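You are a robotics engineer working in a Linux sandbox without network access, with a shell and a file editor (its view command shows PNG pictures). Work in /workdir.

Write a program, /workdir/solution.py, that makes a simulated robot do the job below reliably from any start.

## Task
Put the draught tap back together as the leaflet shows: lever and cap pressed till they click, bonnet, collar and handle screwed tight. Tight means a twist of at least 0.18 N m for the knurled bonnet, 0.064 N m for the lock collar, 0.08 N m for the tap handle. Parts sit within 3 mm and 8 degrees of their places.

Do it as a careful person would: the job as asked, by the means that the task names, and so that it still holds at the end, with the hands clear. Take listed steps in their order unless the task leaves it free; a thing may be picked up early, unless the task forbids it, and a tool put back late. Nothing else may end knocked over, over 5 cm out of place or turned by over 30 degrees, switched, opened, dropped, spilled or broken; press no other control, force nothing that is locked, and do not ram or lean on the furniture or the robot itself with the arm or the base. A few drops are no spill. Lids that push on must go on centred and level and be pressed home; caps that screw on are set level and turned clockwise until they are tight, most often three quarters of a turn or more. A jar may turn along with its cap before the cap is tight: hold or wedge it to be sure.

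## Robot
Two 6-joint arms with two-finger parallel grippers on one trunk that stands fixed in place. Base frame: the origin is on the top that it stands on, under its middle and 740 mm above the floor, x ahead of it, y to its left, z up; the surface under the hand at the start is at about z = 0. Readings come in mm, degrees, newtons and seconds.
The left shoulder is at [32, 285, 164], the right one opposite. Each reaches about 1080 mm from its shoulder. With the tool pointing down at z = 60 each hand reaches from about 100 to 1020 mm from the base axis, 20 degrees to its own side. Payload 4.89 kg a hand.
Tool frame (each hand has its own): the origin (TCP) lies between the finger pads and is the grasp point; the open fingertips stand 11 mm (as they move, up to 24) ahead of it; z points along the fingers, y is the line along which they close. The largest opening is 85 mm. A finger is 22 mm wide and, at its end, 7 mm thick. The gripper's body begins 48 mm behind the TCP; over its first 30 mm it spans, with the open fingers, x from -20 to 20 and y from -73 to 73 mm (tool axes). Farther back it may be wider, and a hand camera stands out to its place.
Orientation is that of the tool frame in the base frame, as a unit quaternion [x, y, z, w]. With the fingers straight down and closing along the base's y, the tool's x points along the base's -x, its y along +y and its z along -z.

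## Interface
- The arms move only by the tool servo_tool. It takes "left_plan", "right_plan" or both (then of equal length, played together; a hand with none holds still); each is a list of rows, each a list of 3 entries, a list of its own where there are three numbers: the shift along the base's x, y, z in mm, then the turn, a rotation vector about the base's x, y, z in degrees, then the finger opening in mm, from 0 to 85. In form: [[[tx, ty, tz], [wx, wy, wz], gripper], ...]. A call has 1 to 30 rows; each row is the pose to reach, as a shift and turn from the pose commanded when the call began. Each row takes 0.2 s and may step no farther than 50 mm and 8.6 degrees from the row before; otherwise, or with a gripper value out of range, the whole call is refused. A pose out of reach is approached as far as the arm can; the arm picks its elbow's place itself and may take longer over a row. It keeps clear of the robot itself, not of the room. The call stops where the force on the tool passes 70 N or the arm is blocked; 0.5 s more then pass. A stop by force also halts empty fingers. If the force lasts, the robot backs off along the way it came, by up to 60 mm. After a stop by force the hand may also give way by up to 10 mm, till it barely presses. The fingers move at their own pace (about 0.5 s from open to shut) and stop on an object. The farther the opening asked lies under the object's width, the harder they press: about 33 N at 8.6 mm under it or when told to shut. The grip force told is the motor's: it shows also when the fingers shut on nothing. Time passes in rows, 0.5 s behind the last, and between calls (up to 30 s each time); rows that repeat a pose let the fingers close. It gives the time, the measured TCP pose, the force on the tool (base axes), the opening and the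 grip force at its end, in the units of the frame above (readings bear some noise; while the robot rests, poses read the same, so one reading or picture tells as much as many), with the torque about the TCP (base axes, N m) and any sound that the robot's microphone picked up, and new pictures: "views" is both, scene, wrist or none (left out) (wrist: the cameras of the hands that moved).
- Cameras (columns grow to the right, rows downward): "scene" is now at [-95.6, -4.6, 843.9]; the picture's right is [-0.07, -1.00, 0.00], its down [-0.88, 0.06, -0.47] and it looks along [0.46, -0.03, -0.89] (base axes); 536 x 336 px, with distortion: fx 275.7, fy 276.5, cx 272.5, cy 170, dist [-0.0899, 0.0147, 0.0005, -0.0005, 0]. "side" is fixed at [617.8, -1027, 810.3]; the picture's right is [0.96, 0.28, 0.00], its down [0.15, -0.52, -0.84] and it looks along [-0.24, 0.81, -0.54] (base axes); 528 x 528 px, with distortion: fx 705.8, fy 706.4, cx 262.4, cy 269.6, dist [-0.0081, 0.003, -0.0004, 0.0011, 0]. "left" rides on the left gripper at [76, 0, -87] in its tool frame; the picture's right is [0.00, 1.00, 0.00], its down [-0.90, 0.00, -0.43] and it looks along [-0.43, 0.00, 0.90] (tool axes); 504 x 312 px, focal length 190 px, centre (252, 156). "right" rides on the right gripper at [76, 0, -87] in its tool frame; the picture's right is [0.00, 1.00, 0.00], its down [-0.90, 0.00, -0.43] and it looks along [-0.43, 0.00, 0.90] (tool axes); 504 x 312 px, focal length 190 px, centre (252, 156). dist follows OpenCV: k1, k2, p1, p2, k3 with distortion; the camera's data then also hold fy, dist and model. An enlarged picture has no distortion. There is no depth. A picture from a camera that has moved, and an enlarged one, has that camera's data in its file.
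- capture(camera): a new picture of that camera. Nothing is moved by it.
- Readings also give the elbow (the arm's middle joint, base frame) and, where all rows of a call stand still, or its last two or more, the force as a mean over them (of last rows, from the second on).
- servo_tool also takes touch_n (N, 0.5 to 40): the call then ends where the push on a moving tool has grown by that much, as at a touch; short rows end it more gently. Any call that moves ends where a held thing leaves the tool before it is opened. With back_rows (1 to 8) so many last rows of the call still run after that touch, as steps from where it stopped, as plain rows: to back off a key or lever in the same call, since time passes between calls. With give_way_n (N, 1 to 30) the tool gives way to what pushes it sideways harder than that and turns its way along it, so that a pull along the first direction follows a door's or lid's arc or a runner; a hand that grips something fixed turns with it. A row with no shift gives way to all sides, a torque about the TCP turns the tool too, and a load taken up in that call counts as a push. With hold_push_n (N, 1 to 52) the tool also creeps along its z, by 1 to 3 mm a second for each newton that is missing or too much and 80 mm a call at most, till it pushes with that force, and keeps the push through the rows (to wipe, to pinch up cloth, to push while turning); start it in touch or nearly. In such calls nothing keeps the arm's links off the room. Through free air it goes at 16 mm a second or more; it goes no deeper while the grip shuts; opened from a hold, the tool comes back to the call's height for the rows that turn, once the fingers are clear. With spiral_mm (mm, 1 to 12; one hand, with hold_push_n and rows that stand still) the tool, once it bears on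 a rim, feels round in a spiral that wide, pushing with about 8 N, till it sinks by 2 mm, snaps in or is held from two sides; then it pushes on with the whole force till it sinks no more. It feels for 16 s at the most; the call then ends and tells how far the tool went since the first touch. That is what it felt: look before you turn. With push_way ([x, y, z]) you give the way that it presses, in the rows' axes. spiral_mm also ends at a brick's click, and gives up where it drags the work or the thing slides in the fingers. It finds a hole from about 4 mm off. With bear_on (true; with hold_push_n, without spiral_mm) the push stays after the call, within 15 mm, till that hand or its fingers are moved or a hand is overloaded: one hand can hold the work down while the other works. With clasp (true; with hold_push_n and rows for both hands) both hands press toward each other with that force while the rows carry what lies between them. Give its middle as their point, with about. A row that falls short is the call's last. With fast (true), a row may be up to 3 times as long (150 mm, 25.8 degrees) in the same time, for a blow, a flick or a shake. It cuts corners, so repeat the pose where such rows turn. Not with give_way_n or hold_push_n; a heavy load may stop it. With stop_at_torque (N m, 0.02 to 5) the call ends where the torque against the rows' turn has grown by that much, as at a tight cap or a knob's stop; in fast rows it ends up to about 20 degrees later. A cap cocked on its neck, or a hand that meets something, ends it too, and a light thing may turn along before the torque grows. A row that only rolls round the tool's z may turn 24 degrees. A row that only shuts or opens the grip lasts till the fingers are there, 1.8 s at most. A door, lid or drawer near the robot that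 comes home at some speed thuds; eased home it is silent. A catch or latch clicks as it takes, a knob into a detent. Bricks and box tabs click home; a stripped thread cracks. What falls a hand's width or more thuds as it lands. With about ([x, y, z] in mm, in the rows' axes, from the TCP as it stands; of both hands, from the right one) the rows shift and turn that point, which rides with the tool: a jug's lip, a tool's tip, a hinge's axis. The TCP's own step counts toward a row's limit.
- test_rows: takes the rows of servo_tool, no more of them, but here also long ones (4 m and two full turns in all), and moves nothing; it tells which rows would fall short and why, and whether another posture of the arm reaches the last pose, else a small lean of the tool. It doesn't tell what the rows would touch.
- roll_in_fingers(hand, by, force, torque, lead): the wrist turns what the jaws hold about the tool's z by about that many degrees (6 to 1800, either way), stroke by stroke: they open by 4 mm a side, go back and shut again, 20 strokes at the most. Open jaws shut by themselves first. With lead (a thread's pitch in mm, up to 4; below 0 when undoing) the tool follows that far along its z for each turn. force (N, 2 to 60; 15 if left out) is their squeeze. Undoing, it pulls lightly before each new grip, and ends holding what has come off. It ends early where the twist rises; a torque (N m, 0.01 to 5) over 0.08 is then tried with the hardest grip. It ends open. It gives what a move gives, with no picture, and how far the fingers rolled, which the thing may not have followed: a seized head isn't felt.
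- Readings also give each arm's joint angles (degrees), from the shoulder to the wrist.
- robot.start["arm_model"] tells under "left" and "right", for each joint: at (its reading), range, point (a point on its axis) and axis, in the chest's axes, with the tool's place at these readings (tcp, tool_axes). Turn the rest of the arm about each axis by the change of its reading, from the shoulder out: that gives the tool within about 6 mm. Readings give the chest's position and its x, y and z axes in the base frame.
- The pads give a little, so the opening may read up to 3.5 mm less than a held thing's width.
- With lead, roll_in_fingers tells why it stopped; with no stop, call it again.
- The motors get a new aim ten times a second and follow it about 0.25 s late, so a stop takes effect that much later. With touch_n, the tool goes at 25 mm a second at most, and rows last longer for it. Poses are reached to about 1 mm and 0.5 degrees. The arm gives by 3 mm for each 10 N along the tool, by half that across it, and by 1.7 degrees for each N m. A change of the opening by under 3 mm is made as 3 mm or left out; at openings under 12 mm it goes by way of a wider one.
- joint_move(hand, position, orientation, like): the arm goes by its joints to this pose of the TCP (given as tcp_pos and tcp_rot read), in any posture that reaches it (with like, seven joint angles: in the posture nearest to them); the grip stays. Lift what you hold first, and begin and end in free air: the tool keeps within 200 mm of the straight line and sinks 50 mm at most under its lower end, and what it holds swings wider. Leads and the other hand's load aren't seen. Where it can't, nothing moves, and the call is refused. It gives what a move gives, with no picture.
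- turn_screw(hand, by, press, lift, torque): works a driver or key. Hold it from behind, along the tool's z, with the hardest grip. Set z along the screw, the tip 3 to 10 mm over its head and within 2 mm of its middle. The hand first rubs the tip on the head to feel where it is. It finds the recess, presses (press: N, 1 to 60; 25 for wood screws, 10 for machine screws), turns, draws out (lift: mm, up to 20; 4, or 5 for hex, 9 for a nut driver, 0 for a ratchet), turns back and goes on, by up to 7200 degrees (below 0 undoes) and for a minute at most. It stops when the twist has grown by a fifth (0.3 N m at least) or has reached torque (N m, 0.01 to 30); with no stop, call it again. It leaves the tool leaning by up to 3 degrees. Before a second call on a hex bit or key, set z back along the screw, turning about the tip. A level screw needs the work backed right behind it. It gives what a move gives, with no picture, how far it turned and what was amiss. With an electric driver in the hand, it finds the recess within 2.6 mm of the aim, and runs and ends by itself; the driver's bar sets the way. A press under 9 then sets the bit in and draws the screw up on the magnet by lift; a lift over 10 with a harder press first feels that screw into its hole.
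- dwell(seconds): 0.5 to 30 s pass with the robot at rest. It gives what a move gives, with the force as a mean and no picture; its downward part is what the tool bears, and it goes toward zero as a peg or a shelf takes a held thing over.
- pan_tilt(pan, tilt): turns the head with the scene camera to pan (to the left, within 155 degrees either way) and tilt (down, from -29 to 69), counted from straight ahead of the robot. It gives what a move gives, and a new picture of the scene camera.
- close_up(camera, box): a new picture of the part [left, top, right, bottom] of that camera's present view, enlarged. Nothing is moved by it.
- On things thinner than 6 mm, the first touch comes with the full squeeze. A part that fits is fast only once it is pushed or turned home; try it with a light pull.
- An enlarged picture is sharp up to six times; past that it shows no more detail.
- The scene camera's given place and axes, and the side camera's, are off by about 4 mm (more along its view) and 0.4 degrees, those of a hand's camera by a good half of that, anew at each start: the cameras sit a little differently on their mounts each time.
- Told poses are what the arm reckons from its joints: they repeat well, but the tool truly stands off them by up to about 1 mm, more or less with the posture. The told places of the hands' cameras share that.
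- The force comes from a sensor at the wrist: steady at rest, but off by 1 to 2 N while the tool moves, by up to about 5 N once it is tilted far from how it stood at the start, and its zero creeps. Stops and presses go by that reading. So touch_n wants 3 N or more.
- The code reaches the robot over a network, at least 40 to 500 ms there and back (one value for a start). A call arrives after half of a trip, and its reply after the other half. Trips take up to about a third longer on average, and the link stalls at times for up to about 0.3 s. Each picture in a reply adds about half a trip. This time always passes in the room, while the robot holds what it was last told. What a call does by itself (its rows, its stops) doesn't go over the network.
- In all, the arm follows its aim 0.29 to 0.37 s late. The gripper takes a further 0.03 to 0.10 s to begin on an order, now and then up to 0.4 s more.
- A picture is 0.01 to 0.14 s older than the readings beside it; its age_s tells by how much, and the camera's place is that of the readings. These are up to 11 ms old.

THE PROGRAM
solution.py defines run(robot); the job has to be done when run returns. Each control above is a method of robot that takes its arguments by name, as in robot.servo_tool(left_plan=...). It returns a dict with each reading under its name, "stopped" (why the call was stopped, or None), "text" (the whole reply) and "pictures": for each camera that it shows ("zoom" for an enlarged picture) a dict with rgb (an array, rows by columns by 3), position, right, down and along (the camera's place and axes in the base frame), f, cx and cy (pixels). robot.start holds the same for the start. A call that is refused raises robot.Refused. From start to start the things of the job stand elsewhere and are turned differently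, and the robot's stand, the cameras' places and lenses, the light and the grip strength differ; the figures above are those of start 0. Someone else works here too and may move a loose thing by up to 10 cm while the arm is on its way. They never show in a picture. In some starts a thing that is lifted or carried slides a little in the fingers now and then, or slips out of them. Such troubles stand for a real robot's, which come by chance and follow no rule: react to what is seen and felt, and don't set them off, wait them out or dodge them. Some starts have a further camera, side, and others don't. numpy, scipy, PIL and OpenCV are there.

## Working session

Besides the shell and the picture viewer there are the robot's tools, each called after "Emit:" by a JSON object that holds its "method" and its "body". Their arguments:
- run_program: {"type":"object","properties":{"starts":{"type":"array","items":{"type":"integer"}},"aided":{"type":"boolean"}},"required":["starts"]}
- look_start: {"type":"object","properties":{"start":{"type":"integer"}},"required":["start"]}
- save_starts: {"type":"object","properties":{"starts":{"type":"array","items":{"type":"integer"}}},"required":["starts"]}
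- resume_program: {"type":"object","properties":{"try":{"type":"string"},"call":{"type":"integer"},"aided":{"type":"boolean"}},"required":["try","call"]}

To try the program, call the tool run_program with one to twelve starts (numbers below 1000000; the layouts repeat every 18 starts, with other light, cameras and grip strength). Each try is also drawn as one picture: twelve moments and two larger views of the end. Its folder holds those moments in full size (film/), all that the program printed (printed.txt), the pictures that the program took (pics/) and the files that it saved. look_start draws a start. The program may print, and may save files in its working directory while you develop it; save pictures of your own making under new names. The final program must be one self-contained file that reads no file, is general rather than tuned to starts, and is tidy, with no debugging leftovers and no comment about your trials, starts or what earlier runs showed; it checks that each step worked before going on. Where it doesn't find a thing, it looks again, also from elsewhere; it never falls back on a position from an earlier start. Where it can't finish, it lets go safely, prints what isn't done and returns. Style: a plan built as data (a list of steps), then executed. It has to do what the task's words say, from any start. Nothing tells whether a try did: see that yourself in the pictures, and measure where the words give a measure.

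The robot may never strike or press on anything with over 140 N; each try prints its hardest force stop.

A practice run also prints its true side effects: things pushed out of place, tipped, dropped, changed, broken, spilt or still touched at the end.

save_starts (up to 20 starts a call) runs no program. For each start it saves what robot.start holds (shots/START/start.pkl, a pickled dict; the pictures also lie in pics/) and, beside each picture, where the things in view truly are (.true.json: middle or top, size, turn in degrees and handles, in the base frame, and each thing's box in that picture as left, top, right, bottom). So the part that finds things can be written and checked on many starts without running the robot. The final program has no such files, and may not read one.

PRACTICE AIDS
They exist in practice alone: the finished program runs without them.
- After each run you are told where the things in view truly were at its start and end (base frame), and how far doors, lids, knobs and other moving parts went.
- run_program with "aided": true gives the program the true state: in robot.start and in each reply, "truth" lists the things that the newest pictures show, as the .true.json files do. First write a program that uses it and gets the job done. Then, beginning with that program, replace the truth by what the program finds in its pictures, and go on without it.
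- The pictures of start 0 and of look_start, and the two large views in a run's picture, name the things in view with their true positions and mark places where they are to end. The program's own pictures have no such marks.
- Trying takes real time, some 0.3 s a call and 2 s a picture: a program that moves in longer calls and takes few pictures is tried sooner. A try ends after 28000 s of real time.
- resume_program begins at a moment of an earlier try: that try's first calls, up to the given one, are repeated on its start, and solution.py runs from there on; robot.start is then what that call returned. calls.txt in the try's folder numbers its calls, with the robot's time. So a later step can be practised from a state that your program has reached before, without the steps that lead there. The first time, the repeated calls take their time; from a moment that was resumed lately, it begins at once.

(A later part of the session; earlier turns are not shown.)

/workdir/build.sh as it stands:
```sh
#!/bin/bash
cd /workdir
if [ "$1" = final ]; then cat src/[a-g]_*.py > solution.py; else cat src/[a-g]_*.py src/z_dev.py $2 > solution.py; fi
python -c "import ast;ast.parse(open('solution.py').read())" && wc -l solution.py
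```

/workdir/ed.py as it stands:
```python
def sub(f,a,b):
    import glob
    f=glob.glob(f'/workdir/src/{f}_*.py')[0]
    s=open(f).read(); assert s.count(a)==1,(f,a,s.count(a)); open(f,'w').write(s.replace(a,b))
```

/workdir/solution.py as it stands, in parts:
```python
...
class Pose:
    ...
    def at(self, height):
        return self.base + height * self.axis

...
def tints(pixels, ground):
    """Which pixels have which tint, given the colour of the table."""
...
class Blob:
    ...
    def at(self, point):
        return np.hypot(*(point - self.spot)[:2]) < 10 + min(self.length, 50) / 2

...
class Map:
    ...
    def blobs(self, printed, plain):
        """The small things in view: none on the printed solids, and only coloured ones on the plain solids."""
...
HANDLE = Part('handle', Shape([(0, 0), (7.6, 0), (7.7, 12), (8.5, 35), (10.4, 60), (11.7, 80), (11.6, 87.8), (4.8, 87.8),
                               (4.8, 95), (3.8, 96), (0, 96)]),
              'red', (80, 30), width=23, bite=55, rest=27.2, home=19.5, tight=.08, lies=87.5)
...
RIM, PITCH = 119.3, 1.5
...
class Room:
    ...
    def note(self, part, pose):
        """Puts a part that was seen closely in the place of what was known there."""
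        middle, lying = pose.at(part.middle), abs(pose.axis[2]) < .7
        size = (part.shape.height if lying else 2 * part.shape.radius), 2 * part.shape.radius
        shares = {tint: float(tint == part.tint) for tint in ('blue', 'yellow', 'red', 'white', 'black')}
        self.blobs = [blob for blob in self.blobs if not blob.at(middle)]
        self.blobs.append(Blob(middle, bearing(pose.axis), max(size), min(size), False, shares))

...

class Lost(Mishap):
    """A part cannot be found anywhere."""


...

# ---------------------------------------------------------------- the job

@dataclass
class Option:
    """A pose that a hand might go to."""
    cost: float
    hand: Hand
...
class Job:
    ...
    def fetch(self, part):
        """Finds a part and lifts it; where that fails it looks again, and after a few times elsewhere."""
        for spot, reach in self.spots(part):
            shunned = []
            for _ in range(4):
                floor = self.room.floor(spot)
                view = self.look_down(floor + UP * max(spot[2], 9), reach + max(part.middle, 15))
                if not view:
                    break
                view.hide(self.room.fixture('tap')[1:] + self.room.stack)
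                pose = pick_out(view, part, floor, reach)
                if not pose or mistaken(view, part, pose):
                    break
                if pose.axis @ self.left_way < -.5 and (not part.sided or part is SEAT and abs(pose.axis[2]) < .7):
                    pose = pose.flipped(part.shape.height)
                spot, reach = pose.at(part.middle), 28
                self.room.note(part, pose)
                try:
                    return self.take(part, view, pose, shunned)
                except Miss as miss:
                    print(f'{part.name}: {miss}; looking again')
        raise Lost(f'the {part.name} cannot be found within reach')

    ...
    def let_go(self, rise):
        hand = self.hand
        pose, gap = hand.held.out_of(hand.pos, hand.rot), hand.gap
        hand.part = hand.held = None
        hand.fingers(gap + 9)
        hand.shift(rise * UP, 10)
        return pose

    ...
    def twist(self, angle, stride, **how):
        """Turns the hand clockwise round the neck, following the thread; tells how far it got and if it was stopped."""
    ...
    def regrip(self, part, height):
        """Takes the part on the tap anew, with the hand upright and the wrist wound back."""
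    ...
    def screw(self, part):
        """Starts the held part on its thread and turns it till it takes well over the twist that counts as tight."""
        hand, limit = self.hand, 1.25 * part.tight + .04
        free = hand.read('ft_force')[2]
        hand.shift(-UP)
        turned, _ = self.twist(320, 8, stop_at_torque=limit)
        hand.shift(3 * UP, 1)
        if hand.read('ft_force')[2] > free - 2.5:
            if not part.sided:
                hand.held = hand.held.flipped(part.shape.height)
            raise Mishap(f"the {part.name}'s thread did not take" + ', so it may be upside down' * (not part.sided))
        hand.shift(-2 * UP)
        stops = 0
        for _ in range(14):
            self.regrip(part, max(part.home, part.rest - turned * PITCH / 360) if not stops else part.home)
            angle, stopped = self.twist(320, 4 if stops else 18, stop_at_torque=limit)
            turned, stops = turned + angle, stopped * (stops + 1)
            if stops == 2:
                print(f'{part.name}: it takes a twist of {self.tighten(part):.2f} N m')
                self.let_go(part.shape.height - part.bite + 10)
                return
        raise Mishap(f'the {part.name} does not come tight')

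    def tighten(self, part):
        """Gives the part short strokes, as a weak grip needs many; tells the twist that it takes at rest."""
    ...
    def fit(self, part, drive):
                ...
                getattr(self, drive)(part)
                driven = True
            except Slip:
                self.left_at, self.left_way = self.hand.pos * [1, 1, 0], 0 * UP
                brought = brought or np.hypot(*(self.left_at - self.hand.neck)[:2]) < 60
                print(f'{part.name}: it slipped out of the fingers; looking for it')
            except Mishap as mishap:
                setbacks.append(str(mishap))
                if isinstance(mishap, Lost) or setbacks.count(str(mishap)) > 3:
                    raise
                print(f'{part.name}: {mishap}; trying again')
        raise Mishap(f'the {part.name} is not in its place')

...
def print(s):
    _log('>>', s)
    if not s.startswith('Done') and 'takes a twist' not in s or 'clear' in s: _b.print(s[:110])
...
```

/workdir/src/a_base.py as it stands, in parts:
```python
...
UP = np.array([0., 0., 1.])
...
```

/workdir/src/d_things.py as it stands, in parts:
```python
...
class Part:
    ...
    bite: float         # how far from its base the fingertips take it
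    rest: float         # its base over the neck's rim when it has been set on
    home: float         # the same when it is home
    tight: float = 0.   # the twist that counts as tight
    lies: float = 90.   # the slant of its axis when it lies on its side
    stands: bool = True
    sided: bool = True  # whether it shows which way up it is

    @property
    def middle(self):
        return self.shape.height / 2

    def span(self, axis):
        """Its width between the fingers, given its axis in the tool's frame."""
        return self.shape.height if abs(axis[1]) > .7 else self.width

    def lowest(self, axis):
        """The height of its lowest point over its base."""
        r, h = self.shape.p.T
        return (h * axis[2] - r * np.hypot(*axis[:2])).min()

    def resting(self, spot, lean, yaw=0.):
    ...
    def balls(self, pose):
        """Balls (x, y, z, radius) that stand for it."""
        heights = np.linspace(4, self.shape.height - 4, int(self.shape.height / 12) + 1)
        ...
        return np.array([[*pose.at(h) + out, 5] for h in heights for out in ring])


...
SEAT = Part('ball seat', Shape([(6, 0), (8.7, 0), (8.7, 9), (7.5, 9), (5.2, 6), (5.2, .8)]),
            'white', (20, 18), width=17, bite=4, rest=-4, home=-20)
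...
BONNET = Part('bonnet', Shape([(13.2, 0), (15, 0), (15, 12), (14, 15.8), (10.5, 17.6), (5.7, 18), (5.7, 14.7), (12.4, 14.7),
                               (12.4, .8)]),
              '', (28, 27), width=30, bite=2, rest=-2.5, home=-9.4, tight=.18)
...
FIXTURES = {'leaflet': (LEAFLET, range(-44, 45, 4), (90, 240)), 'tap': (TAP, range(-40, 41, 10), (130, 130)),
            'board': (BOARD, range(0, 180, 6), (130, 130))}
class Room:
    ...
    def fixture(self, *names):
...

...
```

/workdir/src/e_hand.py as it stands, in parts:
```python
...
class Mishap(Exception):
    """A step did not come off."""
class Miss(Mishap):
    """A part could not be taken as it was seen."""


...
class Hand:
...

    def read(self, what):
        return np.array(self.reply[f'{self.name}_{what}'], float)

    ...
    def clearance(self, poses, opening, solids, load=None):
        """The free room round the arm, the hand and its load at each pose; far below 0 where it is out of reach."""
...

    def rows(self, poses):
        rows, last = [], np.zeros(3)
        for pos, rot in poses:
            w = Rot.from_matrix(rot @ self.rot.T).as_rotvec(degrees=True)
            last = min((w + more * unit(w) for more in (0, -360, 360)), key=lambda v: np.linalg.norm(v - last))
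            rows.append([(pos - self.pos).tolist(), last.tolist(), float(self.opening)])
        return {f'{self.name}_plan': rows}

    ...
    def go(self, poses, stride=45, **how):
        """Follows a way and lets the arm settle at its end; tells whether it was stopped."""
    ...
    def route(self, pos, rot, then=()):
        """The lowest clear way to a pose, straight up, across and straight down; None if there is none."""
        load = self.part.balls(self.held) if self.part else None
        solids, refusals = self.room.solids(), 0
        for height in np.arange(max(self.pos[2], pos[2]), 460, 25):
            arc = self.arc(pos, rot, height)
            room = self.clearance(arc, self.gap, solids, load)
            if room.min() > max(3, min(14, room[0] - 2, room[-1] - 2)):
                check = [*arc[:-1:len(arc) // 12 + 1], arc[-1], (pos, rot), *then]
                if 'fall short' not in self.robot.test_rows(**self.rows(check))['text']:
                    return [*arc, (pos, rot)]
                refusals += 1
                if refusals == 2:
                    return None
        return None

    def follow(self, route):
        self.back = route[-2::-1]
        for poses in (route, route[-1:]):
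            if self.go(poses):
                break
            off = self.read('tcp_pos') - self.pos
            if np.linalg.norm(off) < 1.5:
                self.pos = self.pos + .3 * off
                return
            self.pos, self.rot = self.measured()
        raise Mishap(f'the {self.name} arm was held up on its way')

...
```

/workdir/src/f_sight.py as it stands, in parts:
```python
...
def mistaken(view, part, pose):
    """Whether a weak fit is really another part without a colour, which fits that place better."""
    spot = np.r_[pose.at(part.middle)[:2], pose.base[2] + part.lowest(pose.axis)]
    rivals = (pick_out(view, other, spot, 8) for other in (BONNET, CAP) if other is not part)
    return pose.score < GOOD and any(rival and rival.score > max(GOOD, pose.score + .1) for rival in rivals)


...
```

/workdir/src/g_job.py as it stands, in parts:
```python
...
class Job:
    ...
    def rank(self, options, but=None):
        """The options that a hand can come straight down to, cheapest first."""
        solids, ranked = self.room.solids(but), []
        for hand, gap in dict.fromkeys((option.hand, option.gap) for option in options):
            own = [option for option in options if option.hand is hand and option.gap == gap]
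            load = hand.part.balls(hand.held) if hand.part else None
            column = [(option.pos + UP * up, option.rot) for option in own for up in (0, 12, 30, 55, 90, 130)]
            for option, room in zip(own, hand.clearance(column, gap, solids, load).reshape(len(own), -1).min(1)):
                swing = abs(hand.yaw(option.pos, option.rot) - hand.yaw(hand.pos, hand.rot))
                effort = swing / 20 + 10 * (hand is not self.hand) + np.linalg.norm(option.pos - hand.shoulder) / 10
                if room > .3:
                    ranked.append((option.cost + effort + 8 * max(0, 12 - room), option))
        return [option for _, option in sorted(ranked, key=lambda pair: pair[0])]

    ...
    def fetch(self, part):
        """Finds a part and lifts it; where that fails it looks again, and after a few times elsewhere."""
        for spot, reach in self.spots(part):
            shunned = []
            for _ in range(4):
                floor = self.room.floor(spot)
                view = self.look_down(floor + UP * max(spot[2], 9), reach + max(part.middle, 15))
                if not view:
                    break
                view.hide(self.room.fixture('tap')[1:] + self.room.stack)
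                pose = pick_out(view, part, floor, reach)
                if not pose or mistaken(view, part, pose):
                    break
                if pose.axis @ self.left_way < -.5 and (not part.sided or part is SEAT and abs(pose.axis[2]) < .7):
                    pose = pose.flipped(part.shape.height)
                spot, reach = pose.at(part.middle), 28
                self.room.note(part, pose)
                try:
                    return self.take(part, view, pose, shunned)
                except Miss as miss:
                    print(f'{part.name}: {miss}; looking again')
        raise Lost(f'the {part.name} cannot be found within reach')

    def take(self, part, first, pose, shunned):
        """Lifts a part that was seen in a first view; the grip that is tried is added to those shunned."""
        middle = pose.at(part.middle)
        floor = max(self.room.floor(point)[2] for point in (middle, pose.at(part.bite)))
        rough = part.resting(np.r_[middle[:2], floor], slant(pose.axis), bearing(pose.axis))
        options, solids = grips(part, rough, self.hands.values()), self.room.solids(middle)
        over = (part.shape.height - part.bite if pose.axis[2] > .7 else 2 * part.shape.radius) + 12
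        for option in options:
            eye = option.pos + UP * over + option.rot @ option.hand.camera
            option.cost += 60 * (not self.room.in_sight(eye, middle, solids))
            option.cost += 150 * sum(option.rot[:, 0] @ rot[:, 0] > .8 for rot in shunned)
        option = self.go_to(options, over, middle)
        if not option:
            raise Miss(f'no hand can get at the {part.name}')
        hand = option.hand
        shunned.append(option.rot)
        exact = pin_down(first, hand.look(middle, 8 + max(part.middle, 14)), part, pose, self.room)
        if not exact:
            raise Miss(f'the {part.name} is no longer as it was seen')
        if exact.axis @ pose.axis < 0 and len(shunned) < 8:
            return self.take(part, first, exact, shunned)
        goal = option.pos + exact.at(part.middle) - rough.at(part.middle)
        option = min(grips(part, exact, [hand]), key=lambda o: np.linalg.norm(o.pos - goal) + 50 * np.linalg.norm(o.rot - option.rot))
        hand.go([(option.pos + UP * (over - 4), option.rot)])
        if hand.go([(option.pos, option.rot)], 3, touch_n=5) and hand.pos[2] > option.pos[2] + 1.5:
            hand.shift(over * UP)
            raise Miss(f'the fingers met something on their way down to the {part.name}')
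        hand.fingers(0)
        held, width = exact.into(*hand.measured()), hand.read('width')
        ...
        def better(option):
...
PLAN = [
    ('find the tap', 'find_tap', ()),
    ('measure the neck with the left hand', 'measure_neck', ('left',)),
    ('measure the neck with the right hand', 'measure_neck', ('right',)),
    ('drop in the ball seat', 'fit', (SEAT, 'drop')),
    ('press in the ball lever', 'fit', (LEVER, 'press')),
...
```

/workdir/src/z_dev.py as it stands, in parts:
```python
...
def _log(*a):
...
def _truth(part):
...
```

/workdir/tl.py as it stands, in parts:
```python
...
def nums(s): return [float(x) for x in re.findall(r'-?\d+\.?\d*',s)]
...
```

```bash
cd /workdir && python - <<'E'
from ed import sub
sub('f','''    """Whether a weak fit is really another part without a colour, which fits that place better."""
''','''    """Whether a weak fit is really something else: the corner of a bright plate, or a dull part that fits better."""
    if part is SEAT and abs(pose.axis[2]) < .7:
        return pose.score < .5
''')
sub('e','''    def rows(self, poses):''','''    def shafts(self, poses, opening, solids):
        """The least free room on the way straight down to each pose."""
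        column = [(pos + UP * up, rot) for pos, rot in poses for up in (0, 12, 30, 55, 90, 130)]
        return self.clearance(column, opening, solids, self.load).reshape(len(poses), -1).min(1)

    def rows(self, poses):''')
sub('e','''    def read(self, what):''','''    @property
    def load(self):
        """Balls that stand for what the hand holds."""
        return self.part.balls(self.held) if self.part else None

    def read(self, what):''')
sub('e','''        load = self.part.balls(self.held) if self.part else None
        solids, refusals''','''        solids, refusals''')
sub('e',"room = self.clearance(arc, self.gap, solids, load)","room = self.clearance(arc, self.gap, solids, self.load)")
sub('e','''        self.back = route[-2::-1]
        for poses in (route, route[-1:]):
            if self.go(poses):
                break
''','''        """Follows a route; where its way down is narrow, it goes down slowly and by touch."""
        self.back, end = route[-2::-1] or route, route[-1:]
        care = {'touch_n': 8} if self.shafts(end, self.gap, self.room.fixture(*FIXTURES))[0] < 8 else {}
        stopped = care and self.go(self.back[::-1])
        for poses in (end if care else route, end):
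            if stopped or self.go(poses, **care):
                break
''')
sub('e',"raise Mishap(f'the {self.name} arm was held up on its way')","raise Miss(f'the {self.name} arm was held up on its way')")
sub('e','''    """A part could not be taken as it was seen."""''','''    """A hand did not get to a place, or did not get the part there."""''')
sub('g','''            load = hand.part.balls(hand.held) if hand.part else None
            column = [(option.pos + UP * up, option.rot) for option in own for up in (0, 12, 30, 55, 90, 130)]
            for option, room in zip(own, hand.clearance(column, gap, solids, load).reshape(len(own), -1).min(1)):''',
'''            for option, room in zip(own, hand.shafts([(option.pos, option.rot) for option in own], gap, solids)):''')
sub('g','''                except Miss as miss:
''','''                except Miss as miss:
                    shunned.append(self.hand.rot)
''')
sub('g','''        """Lifts a part that was seen in a first view; the grip that is tried is added to those shunned."""''','''        """Lifts a part that was seen in a first view, if possible not from a side that is shunned."""''')
sub('g','''        shunned.append(option.rot)
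''','')
sub('g',"return self.take(part, first, exact, shunned)","return self.take(part, first, exact, [*shunned, option.rot])")
E
./build.sh dev; grep -A32 "dropped bearing cup" runs/048_start65/log.txt | tail -5 >/dev/null; grep -v "test_rows\|\] 8 " runs/048_start65/log.txt | grep -A48 "Done: put on the bearing" | cut -c1-150; echo;  grep -v "test_rows\|\] 8 " runs/048_start112/log.txt | grep -A34 "dropped handle" | cut -c1-150
```

```text
1498 solution.py
[284 t436] >> Done: put on the bearing cup.
[290 t448] pick_out bonnet [358.4   26.09  -0.7 ] 28 mid [339.58  50.62  16.37] slant 88.8 yaw -180 score 0.39
[290 t448] >> bonnet: no hand can get at the bonnet; looking again
[293 t453] pick_out bonnet [339.58  50.62   7.3 ] 28 mid [341.25  80.32  23.26] slant 90.0 yaw -0 score 0.32
[293 t453] >> bonnet: no hand can get at the bonnet; looking again
[296 t457] pick_out bonnet [341.25  80.32   7.3 ] 28 mid [333.22 109.14  24.16] slant 74.1 yaw 85 score 0.27
[299 t462] pin_down mid [332.85 117.83  13.7 ] slant 90.0 yaw 90 score 0.31
[302 t468] >> bonnet: the fingers met something on their way down to the bonnet; looking again
[305 t472] pick_out bonnet [333.22 109.14   7.3 ] 28 None
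[308 t475] pick_out bonnet [429.56 154.69  -0.7 ] 28 mid [411.23 154.15  10.34] slant 1.2 yaw 35 score 0.44
[311 t478] pin_down mid [410.91 154.65   8.9 ] slant 0.0 yaw -45 score 0.46
[315 t485] took left yaw 120 lean 0 [-0.38  0.   25.1 ] F [ 0.6  0.3 -0.6] Tz 0.01 w 29.6 gf 25.0
[321 t495] dropped bonnet -55 [340. 280. 140.] (array([398., 227.,  15.]), 90, 51.0)
[325 t501] pick_out bonnet [358.4   26.09  -0.7 ] 28 mid [342.07  54.24  15.78] slant 90.6 yaw -0 score 0.36
[325 t501] >> bonnet: no hand can get at the bonnet; looking again
[328 t505] pick_out bonnet [342.07  54.24   7.3 ] 28 mid [338.28  86.03  22.42] slant 90.0 yaw 0 score 0.29
[328 t505] >> bonnet: no hand can get at the bonnet; looking again
[331 t510] pick_out bonnet [338.28  86.03   7.3 ] 28 mid [332.8  110.54  22.72] slant 74.9 yaw 90 score 0.41
[334 t515] pin_down mid [332.93 117.93  13.7 ] slant 90.0 yaw 90 score 0.30
[337 t520] >> bonnet: the fingers met something on their way down to the bonnet; looking again
[340 t524] pick_out bonnet [332.8  110.54   7.3 ] 28 None
[343 t528] pick_out bonnet [340.   279.91  -0.7 ] 28 None
[346 t532] pick_out bonnet [342.07  54.24   7.3 ] 28 mid [338.25  85.87  22.85] slant 90.0 yaw 0 score 0.31
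[346 t532] >> bonnet: no hand can get at the bonnet; looking again
[349 t537] pick_out bonnet [338.25  85.87   7.3 ] 28 mid [331.06 110.55  21.9 ] slant 75.1 yaw 90 score 0.41
[352 t542] pin_down mid [332.77 117.83  13.7 ] slant 90.0 yaw 90 score 0.31
[355 t548] >> bonnet: the fingers met something on their way down to the bonnet; looking again
[358 t552] pick_out bonnet [331.06 110.55   7.3 ] 28 None
[361 t555] pick_out bonnet [338.25  85.87   7.3 ] 28 mid [333.28 110.04  24.14] slant 75.2 yaw 91 score 0.38
[364 t561] pin_down None
[364 t561] >> bonnet: the bonnet is no longer as it was seen; looking again
[367 t565] pick_out bonnet [333.28 110.04   7.3 ] 28 None
[370 t568] pick_out bonnet [333.28 110.04   7.3 ] 28 None
[373 t572] scan [333.28 110.04  24.14] 9
[376 t576] pick_out bonnet [399.93 229.81  -0.7 ] 28 mid [398.04 226.23  15.95] slant 90.3 yaw 140 score 0.35
[379 t581] pin_down mid [397.77 226.67  14.88] slant 90.0 yaw 139 score 0.28
[383 t589] took left yaw 49 lean 40 [-0.1  -9.   19.73] F [ 1.   0.5 -0.7] Tz 0.01 w 17.6 gf 25.0
[388 t598] put down [380.3 199.9  64.8]
[391 t603] pick_out bonnet [380.4  199.74  -0.7 ] 28 mid [374.62 198.42  13.85] slant 89.7 yaw 90 score 0.31
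[394 t609] pin_down mid [374.64 198.85  13.7 ] slant 90.0 yaw 90 score 0.40
[398 t617] took left yaw 90 lean -45 [ 6.55  0.   21.91] F [ 1.2 -0.5  1.4] Tz -0.12 w 29.2 gf 25.3
[404 t632] put down [380.4 210.8  54.7]
[407 t638] pick_out bonnet [380.53 200.04  -0.7 ] 28 mid [378.72 200.98   3.07] slant 2.0 yaw -3 score 0.47
[410 t640] pin_down mid [379.17 201.26   8.58] slant 0.0 yaw 29 score 0.50
[414 t648] took left yaw -180 lean -0 [ 0.48 -0.   25.22] F [ 0.8  0.2 -0.4] Tz 0.01 w 29.6 gf 24.4
[419 t659] in_fingers shift [ 0.   -0.    0.06] lean 0.0 score 0.40
[419 t659]    true-est [ 0.32 -0.82 -0.29] tilt 0
[421 t665]   push 4 False h -0.08  F [0.5 0.5 0.7] Tz 0.02 w 29.6 gf 24.9
[422 t668]   push 3.5 True h -3.88  F [0.8 0.3 1. ] Tz 0.03 w 29.2 gf 25.1

[477 t860] dropped handle -55 [ 340. -320.  116.] (array([ 315., -348.,   11.]), 88, -52.0)
[480 t864] pick_out handle [ 340.   -320.09   -0.3 ] 28 mid [ 313.77 -348.3     2.46] slant 88.0 yaw 45 score 0.48
[484 t876] pin_down None
[484 t876] >> handle: the handle is no longer as it was seen; looking again
[487 t882] pick_out handle [ 313.77 -348.3    -0.3 ] 28 mid [ 313.91 -346.74    3.45] slant 89.1 yaw 45 score 0.56
[487 t882] >> handle: no hand can get at the handle; looking again
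[490 t886] pick_out handle [ 313.91 -346.74   -0.3 ] 28 mid [ 313.87 -347.05    4.64] slant 89.8 yaw 45 score 0.55
[490 t886] >> handle: no hand can get at the handle; looking again
[493 t891] pick_out handle [ 313.87 -347.05   -0.3 ] 28 mid [ 313.87 -347.06    4.68] slant 89.8 yaw 45 score 0.54
[493 t891] >> handle: no hand can get at the handle; looking again
[496 t896] pick_out handle [ 313.87 -347.06   -0.3 ] 28 mid [ 314.02 -346.84    3.98] slant 89.0 yaw 45 score 0.56
[496 t896] >> handle: no hand can get at the handle; looking again
[499 t900] pick_out handle [ 314.02 -346.84   -0.3 ] 28 mid [ 313.92 -346.95    4.61] slant 89.2 yaw 45 score 0.55
[499 t900] >> handle: no hand can get at the handle; looking again
[502 t905] pick_out handle [ 313.92 -346.95   -0.3 ] 28 mid [ 313.89 -346.92    3.82] slant 88.9 yaw 45 score 0.56
[502 t905] >> handle: no hand can get at the handle; looking again
[505 t910] pick_out handle [ 313.89 -346.92   -0.3 ] 28 mid [ 313.87 -346.98    4.06] slant 89.1 yaw 45 score 0.56
[505 t910] >> handle: no hand can get at the handle; looking again
[508 t915] scan [ 313.87 -347.06    4.68] 6
[511 t918] pick_out handle [ 323.34 -350.69   -0.3 ] 28 mid [ 313.51 -346.95    0.76] slant 89.4 yaw 45 score 0.54
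[515 t927] pin_down mid [ 314.55 -347.08    9.39] slant 87.5 yaw 45 score 0.31
[519 t936] took right yaw 45 lean -43 [32.82 -0.   57.34] F [-0.9  0.5  1.7] Tz 0.01 w 21.9 gf 39.5
[525 t949] put down [187.6 -93.1  95. ]
[529 t956] pick_out handle [180.2  -80.18  -0.3 ] 28 mid [181.3  -80.53  50.86] slant 0.0 yaw 154 score 0.56
[532 t959] pin_down mid [180.82 -80.44  47.09] slant 0.0 yaw 94 score 0.33
[536 t968] took right yaw 195 lean 0 [-0.48 -0.   78.51] F [ 0.9  0.4 -0.8] Tz -0.02 w 22.7 gf 39.4
[539 t972] in_fingers shift [ 0.   -0.   -0.23] lean 0.0 score 0.31
[539 t972]    true-est [ 0.12 -0.06 -0.39] tilt 0
[540 t976]   push 4 False h 29.61  F [ 0.7  0.2 -0.6] Tz -0.01 w 22.7 gf 39.8
[541 t978]   push 3.5 True h 26.01  F [ 0.8 -1.1 -0.8] Tz -0.02 w 22.7 gf 39.6
[541 t978] set on 26.01 (rest 27.2) off [-0.12 -0.14] F [ 0.8 -1.1 -0.8] Tz -0.02 w 22.7 gf 39.6
[544 t989]   twist 320 False h 24.7 F [ 0.5 -0.7  2.9] Tz 0.02 w 22.7 gf 39.3 
[551 t1004]   twist 320 False h 24.9 F [ 1.3  0.3 -0.3] Tz 0.00 w 23.2 gf 39.8 
[555 t1014]   twist 320 False h 23.2 F [ 0.1 -0.1  0.2] Tz 0.01 w 22.4 gf 40.3 
[559 t1025]   twist 320 False h 22.1 F [ 0.5 -0.6  0.1] Tz 0.01 w 22.7 gf 40.3 
```

```bash
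cd /workdir && python - <<'E'
from ed import sub
sub('d',"self.blobs = [blob for blob in self.blobs if not blob.at(middle)]\n        self.blobs.append","self.blobs = [blob for blob in self.blobs if not (blob.at(middle) or part is HANDLE and blob.tints['red'] > .5)]\n        self.blobs.append")
sub('g','''        stops = 0
        for _ in range(14):
            self.regrip(part, max(part.home, part.rest - turned * PITCH / 360) if not stops else part.home)
            angle, stopped = self.twist(320, 4 if stops else 18, stop_at_torque=limit)
            turned, stops = turned + angle, stopped * (stops + 1)
            if stops == 2:
                print(f'{part.name}: it takes a twist of {self.tighten(part):.2f} N m')
                self.let_go(part.shape.height - part.bite + 10)
                return
        raise Mishap(f'the {part.name} does not come tight')
''','''        stops = taken = 0
        for _ in range(14):
            self.regrip(part, part.home if stops else max(part.home, part.rest - turned * PITCH / 360))
            angle, stopped = self.twist(320, 4 if stops else 18, stop_at_torque=limit)
            turned, stops = turned + angle, stopped * (stops + 1)
            taken = self.tighten(part) if stops >= 2 else 0
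            if taken > part.tight + TORQUE_NOISE:
                break
        self.let_go(part.shape.height - part.bite + 10)
        if taken <= part.tight + TORQUE_NOISE:
            raise DeadEnd(f'the {part.name} does not come tight')
        print(f'{part.name}: it takes a twist of {taken:.2f} N m')
''')
sub('e','''class Lost(Mishap):
    """A part cannot be found anywhere."""''','''class DeadEnd(Mishap):
    """Trying again would not help."""''')
sub('g',"raise Lost(f'the","raise DeadEnd(f'the")
sub('g',"isinstance(mishap, Lost)","isinstance(mishap, DeadEnd)")
sub('g',"""# ---------------------------------------------------------------- the job

""","""# ---------------------------------------------------------------- the job

TORQUE_NOISE = .02


""")
E
grep -l crack runs/*/log.txt; grep -h "takes a twist" runs/04[4-9]*/log.txt | awk '{print $4,$5,$(NF-2)}' | sed 's/ it / /' | python -c "
import sys,collections
D=collections.defaultdict(list)
for l in sys.stdin: w=l.split(); D[w[0]].append(float(w[-1]))
for k,v in D.items(): print(k,len(v),sorted(v)[:6],max(v))"
./build.sh final; awk 'length>120' solution.py | wc -l;  awk 'length>125 {print FILENAME": "FNR": "length}' src/[a-g]*.py; python -m pyflakes solution.py; python -m flake8 --version
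```

```text
bonnet: 41 [0.2, 0.2, 0.21, 0.21, 0.21, 0.22] 0.41
lock 40 [0.12, 0.12, 0.12, 0.12, 0.12, 0.13] 0.23
handle: 40 [0.17, 0.17, 0.18, 0.18, 0.18, 0.19] 0.42
1415 solution.py
33
src/b_vision.py: 21: 127
src/b_vision.py: 184: 130
src/d_things.py: 45: 127
src/d_things.py: 68: 127
src/d_things.py: 77: 128
src/d_things.py: 78: 130
src/e_hand.py: 53: 126
src/e_hand.py: 97: 126
src/e_hand.py: 183: 127
src/f_sight.py: 52: 134
src/g_job.py: 38: 127
src/g_job.py: 261: 134
src/g_job.py: 367: 129
src/g_job.py: 393: 127
python3.13: No module named pyflakes
python3.13: No module named flake8
```

```bash
cd /workdir && cat > t58.py <<'E'
exec(open("tl.py").read())
R=[]
for d in sorted(glob.glob('runs/04[4-9]*')+glob.glob('runs/05*')):
    if not os.path.exists(d+'/log.txt'): continue
    T=open(d+'/log.txt').read()
    m=re.search(r'set on -?[\d.]+ \(rest -2.5\).*?Tz (\S+) w \S+ gf (\S+)(?:(?!set on).)*?tighten \[(.*?)\].*?twist of (\S+)',T,re.S)
    if not m: continue
    free=[float(x) for x in re.findall(r'(?:took|push 4).*?Tz (\S+)',T[m.start()-1500:m.end()+1500])]
    R.append((float(m[4]),d[5:],float(m[2]),float(m[1]),free,np.array(nums(m[3]))))
for r in sorted(R,key=lambda r:r[0])[:14]: print(*r)
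print([(r[2],r[0],len(r[5])) for r in sorted(R,key=lambda r:r[2])])
E
python t58.py
```

```text
0.2 045_start68 22.2 0.0 [-0.12, -0.12, 0.03, -0.03, -0.02, -0.02, -0.02, -0.01] [0.18 0.09 0.18 0.02 0.17 0.11 0.17 0.12 0.18 0.13 0.22 0.16 0.18 0.13 0.13 0.15 0.17 0.14 0.2  0.16 0.2  0.15 0.2  0.16]
0.2 048_start115 26.0 0.0 [-0.01, 0.16, 0.01, -0.04, -0.02, -0.02, -0.03, 0.0] [0.17 0.09 0.17 0.11 0.15 0.16 0.17 0.13 0.18 0.17 0.18 0.17 0.19 0.13 0.19 0.16 0.18 0.16 0.2  0.18 0.19 0.15 0.24 0.14]
0.21 044_start54 24.2 0.01 [-0.01, 0.0, 0.0, 0.01, 0.06, 0.0, 0.0] [0.16 0.18 0.12 0.18 0.16 0.19 0.12 0.19 0.19 0.19 0.19 0.2  0.19 0.18 0.2  0.19 0.21 0.16 0.19 0.16 0.21 0.16 0.23 0.14]
0.21 047_start106 23.0 0.0 [-0.02, 0.0, 0.01, -0.03, 0.0, 0.02, -0.02, 0.01] [0.16 0.11 0.17 0.07 0.19 0.13 0.18 0.14 0.18 0.16 0.18 0.18 0.18 0.16 0.18 0.18 0.21 0.2  0.19 0.18 0.19 0.17 0.21 0.19]
0.21 048_start68 21.5 0.02 [-0.01, 0.05, -0.14, 0.0, 0.01, -0.02, -0.01, 0.0] [0.12 0.18 0.13 0.22 0.18 0.19 0.18 0.2  0.19 0.21 0.2  0.19 0.2  0.17 0.2  0.2  0.18 0.21 0.2  0.18 0.2  0.2  0.19 0.19]
0.22 045_start64 24.8 0.02 [0.04, 0.17, 0.01, 0.03, -0.05, 0.01, 0.01] [0.14 0.17 0.13 0.17 0.14 0.22 0.13 0.21 0.17 0.21 0.18 0.2  0.18 0.22 0.19 0.21 0.18 0.2  0.21 0.2  0.19 0.21 0.21 0.23]
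0.22 046_start95 21.0 -0.01 [-0.01, 0.03, -0.02, 0.0, -0.02, 0.01] [0.14 0.19 0.15 0.19 0.17 0.19 0.17 0.19 0.21 0.17 0.21 0.08 0.2  0.09 0.2  0.1  0.2  0.13 0.26 0.08 0.22 0.13 0.22 0.22]
0.23 044_start56 35.0 0.02 [0.01, -0.03, -0.02, 0.01, 0.02, 0.01, 0.01, 0.02] [0.18 0.23 0.19 0.23 0.25]
0.23 046_start94 30.4 0.04 [-0.01, 0.0, 0.01, 0.01, 0.02, 0.05] [0.21 0.23 0.22 0.21 0.33 0.23]
0.23 046_start98 44.6 0.0 [-0.01, 0.01, -0.01, 0.01, -0.02, 0.01] [0.2  0.23 0.24]
0.23 047_start57 32.1 0.0 [0.02, 0.04, -0.01, -0.01, -0.02, -0.01] [0.14 0.19 0.23 0.33]
0.24 046_start90 20.6 0.03 [0.01, 0.01, 0.01, 0.02, -0.01, -0.01] [0.19 0.14 0.19 0.14 0.24 0.12 0.2  0.17 0.22 0.18 0.22 0.18 0.19 0.2  0.21 0.19 0.23 0.2  0.22 0.19 0.24 0.2  0.29 0.18]
0.24 046_start91 23.8 0.02 [0.0, 0.0, 0.04, 0.0, 0.01, 0.0, 0.06] [0.17 0.19 0.22 0.16 0.2  0.19 0.22 0.21 0.21 0.22 0.22 0.28 0.24]
0.24 046_start96 42.2 -0.01 [-0.01, -0.01, -0.02, 0.0, -0.01, 0.0] [0.2  0.24 0.39]
[(20.6, 0.24, 24), (21.0, 0.22, 24), (21.5, 0.21, 24), (22.2, 0.2, 24), (23.0, 0.21, 24), (23.1, 0.27, 18), (23.8, 0.24, 13), (24.1, 0.24, 24), (24.2, 0.21, 24), (24.3, 0.3, 24), (24.8, 0.22, 24), (25.1, 0.26, 24), (25.1, 0.33, 24), (26.0, 0.2, 24), (26.5, 0.33, 19), (26.7, 0.27, 13), (27.0, 0.28, 24), (27.7, 0.25, 7), (29.2, 0.25, 10), (29.4, 0.39, 16), (30.2, 0.31, 18), (30.4, 0.23, 6), (30.6, 0.31, 24), (31.4, 0.25, 4), (31.7, 0.4, 13), (32.1, 0.23, 4), (32.4, 0.25, 4), (33.5, 0.33, 24), (34.7, 0.35, 15), (35.0, 0.23, 5), (37.3, 0.35, 7), (39.2, 0.24, 4), (39.7, 0.3, 5), (40.7, 0.41, 17), (41.4, 0.36, 3), (42.2, 0.24, 3), (42.7, 0.26, 3), (42.7, 0.29, 3), (42.9, 0.33, 5), (44.6, 0.23, 3), (44.6, 0.25, 3)]
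```

```bash
cd /workdir && for r in 045_start68 048_start115 046_start90 047_start106; do echo == $r; awk '/rest -2.5/,/takes a twist/' runs/$r/log.txt | grep twist | cut -c1-90; done
python - <<'E'
from ed import sub
sub('g',"""            taken = self.tighten(part) if stops >= 2 else 0
""","""            if stops >= 2:
                taken = max(taken, self.tighten(part))
""")
sub('g',"if taken <= part.tight + TORQUE_NOISE:","if taken < part.tight:")
E
cat > x_yaw.py <<'E'

_tw3 = Job.twist
def _tw4(s, a, st, **k):
    r = _tw3(s, a, st, **k)
    if s.hand.part is BONNET:
        tz = s.hand.read('ft_torque')[2]; s.robot.capture(camera=s.hand.name); _log('   YAW %.0f %s' % r, _truth(BONNET) and _truth(BONNET)[2], 'tz %.2f' % tz)
    return r
Job.twist = _tw4
_so = Job.set_on
def _so2(s, p):
    _so(s, p); s.robot.capture(camera=s.hand.name); _log('   YAW set', _truth(p) and _truth(p)[2])
Job.set_on = _so2
del PLAN[7:10]
E
./build.sh dev x_yaw.py
```

```text
== 045_start68
[287 t477]   twist 320 False h -4.7 F [-2.7  0.7  3.8] Tz 0.02 w 29.5 gf 21.9 
[294 t491]   twist 320 False h -5.5 F [-3.1  0.   0.6] Tz 0.00 w 30.0 gf 21.6 
[298 t501]   twist 320 False h -6.6 F [-3.8  0.4  0.7] Tz 0.03 w 30.0 gf 21.6 
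[302 t511]   twist 320 False h -8.0 F [-0.3 -1.4  0.4] Tz 0.01 w 29.5 gf 22.0 
[306 t522]   twist 320 False h -9.1 F [ 0.1 -0.5  0.7] Tz 0.15 w 29.3 gf 22.0 
[310 t528]   twist 23 True h -9.1 F [ 0.4  0.8 -0.1] Tz -0.20 w 29.5 gf 21.4 
[315 t534]   twist 4 True h -9.0 F [0.2 0.1 0.6] Tz -0.16 w 29.5 gf 21.9 
[343 t570] >> bonnet: it takes a twist of 0.20 N m
== 048_start115
[340 t562]   twist 320 False h -4.8 F [-0.6 -0.5  3.3] Tz 0.03 w 29.9 gf 25.7 
[347 t576]   twist 320 False h -5.2 F [-0.1 -1.   0.5] Tz 0.01 w 29.9 gf 25.9 
[351 t586]   twist 320 False h -6.2 F [-0.1  2.6  0.1] Tz 0.01 w 29.9 gf 25.7 
[355 t597]   twist 320 False h -7.7 F [ 0.  -0.3  0.3] Tz 0.02 w 29.6 gf 25.6 
[359 t608]   twist 320 False h -9.2 F [ 0.6 -0.7 -0.4] Tz 0.13 w 29.6 gf 25.5 
[363 t615]   twist 31 True h -9.3 F [-0.3  0.   0.3] Tz -0.07 w 29.6 gf 25.6 
[367 t620]   twist 8 True h -9.3 F [ 0.2 -0.2  0. ] Tz -0.12 w 29.6 gf 25.5 
[394 t657] >> bonnet: it takes a twist of 0.20 N m
== 046_start90
[171 t271]   twist 320 False h -3.8 F [ 1.8 -0.3  3.9] Tz 0.05 w 30.1 gf 20.9 
[178 t286]   twist 320 False h -4.8 F [ 0.3 -0.3  0.5] Tz 0.04 w 30.1 gf 20.8 
[182 t296]   twist 320 False h -6.2 F [ 0.6 -0.4  0.2] Tz 0.05 w 29.4 gf 20.7 
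[186 t306]   twist 320 False h -8.0 F [-0.3 -0.6  0.1] Tz 0.05 w 29.4 gf 20.6 
[190 t317]   twist 320 False h -9.1 F [ 0.3 -0.6  0.4] Tz 0.18 w 29.1 gf 20.6 
[194 t324]   twist 17 True h -9.1 F [ 0.4 -0.8  0.1] Tz -0.22 w 29.4 gf 20.6 
[198 t328]   twist 1 True h -9.4 F [ 0.  -0.7 -0.3] Tz -0.20 w 29.4 gf 21.2 
[225 t365] >> bonnet: it takes a twist of 0.24 N m
== 047_start106
[183 t319]   twist 320 False h -4.7 F [-0.4 -0.3  3.1] Tz 0.04 w 30.0 gf 23.1 
[189 t333]   twist 320 False h -5.0 F [-0.1 -3.1  0.7] Tz 0.03 w 30.0 gf 22.8 
[193 t344]   twist 320 False h -6.4 F [ 0.  -1.2  0. ] Tz 0.03 w 29.6 gf 22.8 
[197 t354]   twist 320 False h -8.0 F [ 0.3 -0.4  0.4] Tz 0.02 w 29.6 gf 22.9 
[201 t365]   twist 320 False h -9.1 F [-0.5 -1.1  0. ] Tz 0.16 w 29.3 gf 22.5 
[205 t373]   twist 29 True h -9.2 F [ 0.4 -2.4  0.7] Tz -0.04 w 29.6 gf 22.6 
[209 t379]   twist 6 True h -9.4 F [ 0.  -0.5 -0.1] Tz -0.14 w 29.6 gf 22.8 
[237 t419] >> bonnet: it takes a twist of 0.21 N m
1517 solution.py
```

Emit:
{"method": "run_program", "body": {"starts": [68,115,106,98], "aided": true}}

```text
start 68: the program ran to its end; ended at 373 s after 262 calls; force stops 0; side effects: none; picture: runs/049_start68/film.png
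truly, at the start (base frame, mm): ball seat middle [439.0, 30.0, 5.0], turned 138.0 degrees; bearing cup middle [354.0, -133.0, 5.0], turned 26.0 degrees; ball lever middle [344.0, -251.0, 16.0], turned -58.0 degrees; knurled bonnet middle [237.0, 1.0, 9.0], turned -139.0 degrees; lock collar middle [445.0, 90.0, 5.0], turned -139.0 degrees; tap handle middle [317.0, -282.0, 58.0], turned -100.0 degrees; handle cap middle [309.0, -133.0, 10.0], turned -163.0 degrees; tap leaflet middle [585.0, -9.0, 133.0], turned -92.0 degrees; drying board middle [323.0, -247.0, 14.0], turned -100.0 degrees
truly, at the end (base frame, mm): ball seat middle [325.0, -30.0, 103.0], turned 134.0 degrees; bearing cup middle [325.0, -30.0, 119.0], turned -22.0 degrees; ball lever middle [325.0, -30.0, 122.0], turned 145.0 degrees; knurled bonnet middle [325.0, -30.0, 118.0], turned -153.0 degrees; lock collar middle [445.0, 90.0, 5.0], turned -139.0 degrees; tap handle middle [317.0, -282.0, 58.0], turned -100.0 degrees; handle cap middle [309.0, -133.0, 10.0], turned -163.0 degrees; drying board middle [323.0, -247.0, 14.0], turned -100.0 degrees
ball lever: the fingers met something on their way down to the ball lever; looking again
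Done: move the hands clear.

start 115: the program ran to its end; ended at 397 s after 259 calls; force stops 0; side effects: none; picture: runs/049_start115/film.png
truly, at the start (base frame, mm): ball seat middle [390.0, 223.0, 5.0], turned 80.0 degrees; bearing cup middle [435.0, -30.0, 5.0], turned 120.0 degrees; ball lever middle [175.0, -119.0, 6.0], turned -102.0 degrees; knurled bonnet middle [188.0, 50.0, 9.0], turned 158.0 degrees; lock collar middle [482.0, -15.0, 5.0], turned 84.0 degrees; tap handle middle [416.0, -209.0, 58.0], turned -87.0 degrees; handle cap middle [304.0, -186.0, 10.0], turned 33.0 degrees; drying board middle [415.0, -174.0, 14.0], turned -87.0 degrees; tap leaflet middle [637.0, 20.0, 133.0], turned -98.0 degrees
truly, at the end (base frame, mm): ball seat middle [325.0, 20.0, 104.0], turned 64.0 degrees; bearing cup middle [325.0, 20.0, 119.0], turned 88.0 degrees; ball lever middle [325.0, 20.0, 122.0], turned 106.0 degrees; knurled bonnet middle [325.0, 20.0, 118.0], turned -120.0 degrees; lock collar middle [482.0, -15.0, 5.0], turned 84.0 degrees; tap handle middle [416.0, -209.0, 58.0], turned -87.0 degrees; handle cap middle [304.0, -186.0, 10.0], turned 33.0 degrees
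Done: move the hands clear.

start 106: the program ran to its end; ended at 507 s after 334 calls; force stops 0; side effects: none; picture: runs/049_start106/film.png
truly, at the start (base frame, mm): ball seat middle [272.0, 210.0, 5.0], turned 16.0 degrees; bearing cup middle [423.0, -155.0, 5.0], turned -108.0 degrees; ball lever middle [183.0, -1.0, 6.0], turned 39.0 degrees; knurled bonnet middle [164.0, 195.0, 9.0], turned 62.0 degrees; lock collar middle [214.0, 414.0, 5.0], turned 174.0 degrees; tap handle middle [242.0, -152.0, 58.0], turned -92.0 degrees; handle cap middle [347.0, 22.0, 10.0], turned 23.0 degrees; tap leaflet middle [535.0, 127.0, 133.0], turned -85.0 degrees; drying board middle [244.0, -117.0, 14.0], turned -92.0 degrees
truly, at the end (base frame, mm): ball seat middle [225.0, 70.0, 104.0], turned 0.0 degrees; bearing cup middle [225.0, 70.0, 119.0], turned -119.0 degrees; ball lever middle [225.0, 70.0, 122.0], turned 118.0 degrees; knurled bonnet middle [225.0, 70.0, 118.0], turned -166.0 degrees; lock collar middle [214.0, 414.0, 5.0], turned 174.0 degrees; tap handle middle [242.0, -152.0, 58.0], turned -92.0 degrees; handle cap middle [347.0, 22.0, 10.0], turned 23.0 degrees; tap leaflet middle [535.0, 127.0, 133.0], turned -85.0 degrees
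ball lever: it slipped out of the fingers; looking for it
Done: move the hands clear.

start 98: the program ran to its end; ended at 298 s after 192 calls; force stops 0; side effects: none; picture: runs/049_start98/film.png
truly, at the start (base frame, mm): ball seat middle [470.0, -95.0, 5.0], turned 111.0 degrees; bearing cup middle [480.0, -21.0, 5.0], turned 117.0 degrees; ball lever middle [197.0, -58.0, 6.0], turned -90.0 degrees; knurled bonnet middle [332.0, -120.0, 9.0], turned 11.0 degrees; lock collar middle [235.0, 28.0, 5.0], turned 13.0 degrees; tap handle middle [392.0, -276.0, 58.0], turned -123.0 degrees; handle cap middle [312.0, -256.0, 10.0], turned -100.0 degrees; tap leaflet middle [613.0, 58.0, 133.0], turned -90.0 degrees; drying board middle [411.0, -247.0, 14.0], turned -123.0 degrees
truly, at the end (base frame, mm): ball seat middle [325.0, -30.0, 104.0], turned 100.0 degrees; bearing cup middle [325.0, -30.0, 119.0], turned 94.0 degrees; ball lever middle [325.0, -30.0, 122.0], turned -21.0 degrees; knurled bonnet middle [325.0, -30.0, 118.0], turned -112.0 degrees; lock collar middle [235.0, 28.0, 5.0], turned 13.0 degrees; tap handle middle [392.0, -276.0, 58.0], turned -123.0 degrees; handle cap middle [312.0, -256.0, 10.0], turned -100.0 degrees; drying board middle [411.0, -247.0, 14.0], turned -123.0 degrees
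Done: move the hands clear.
```

```bash
cd /workdir && python - <<'E'
import re,numpy as np
for s in (68,115,106,98):
    T=open(f'runs/049_start{s}/log.txt').read()
    y0=float(re.findall(r'YAW set (\S+)',T)[3 if s else 0] if len(re.findall(r'YAW set (\S+)',T))==4 else re.findall(r'YAW set (\S+)',T)[-1]); tot=0; out=[]
    for a,st,y,tz in re.findall(r'YAW (-?\d+) (\w+) (\S+) tz (\S+)',T):
        a=float(a); d=(y0-float(y)+(20 if a<100 else -20))%360-(20 if a<100 else -20); tot+=d; y0=float(y); out.append(f"{tot:.0f}{'*' if st=='True' else ''}({tz})")
    print(s,re.findall(r'gf (\S+)',T)[-1],' '.join(out))
E
```

```text
68 22.2 318(0.03) 638(0.03) 959(0.05) 1279(0.06) 1595(0.12) 1610*(-0.20) 1612*(-0.13) 1615(0.17) 1616(0.18) 1618(0.17) 1619(0.17) 1621(0.19) 1621(0.13) 1623(0.19) 1624(0.09) 1626(0.22) 1626(0.13) 1628(0.21) 1629(0.14) 1630(0.20) 1631(0.12) 1632(0.23) 1633(0.15) 1634(0.24) 1635(0.16) 1636(0.21) 1637(0.16) 1638(0.23) 1639(0.16) 1640(0.22) 1640(0.16)
115 25.5 319(0.03) 639(0.03) 960(0.03) 1280(0.03) 1597(0.17) 1606*(-0.19) 1609*(-0.13) 1609(0.11) 1614(0.17) 1616(0.17) 1617(0.18) 1619(0.18) 1620(0.19) 1622(0.18) 1623(0.17) 1625(0.17) 1625(0.19) 1627(0.20) 1627(0.15) 1629(0.19) 1630(0.15) 1631(0.18) 1632(0.13) 1633(0.21) 1634(0.10) 1635(0.21) 1636(0.04) 1637(0.22) 1637(0.04) 1637(0.24) 1637(0.15)
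106 22.9 318(0.04) 637(0.03) 957(0.03) 1277(0.02) 1596(0.20) 1601*(-0.21) 1603*(-0.14) 1604(0.15) 1609(0.15) 1610(0.05) 1613(0.17) 1614(0.11) 1616(0.18) 1617(0.13) 1618(0.19) 1620(0.14) 1621(0.17) 1623(0.16) 1624(0.18) 1625(0.16) 1626(0.18) 1628(0.19) 1628(0.18) 1630(0.18) 1630(0.17) 1632(0.19) 1632(0.12) 1633(0.18) 1633(0.15) 1635(0.18) 1635(0.16) 1636*(-0.12) 1637(0.15) 1637(0.19) 1638(0.16) 1638(0.26) 1638(0.12) 1638(0.29) 1638(0.12) 1638(0.28) 1638(0.10) 1638(0.22) 1638(0.10) 1638(0.21) 1638(0.16) 1638(0.18) 1638(0.19) 1638(0.17) 1638(0.24) 1638(0.16) 1638(0.28) 1638(0.13) 1638(0.28) 1638(0.13) 1638(0.29) 1638(0.07)
98 44.5 320(0.03) 640(0.03) 960(0.02) 1280(0.02) 1599(0.14) 1607*(-0.22) 1609*(-0.23) 1621(0.18) 1632(0.25) 1644(0.55)
```

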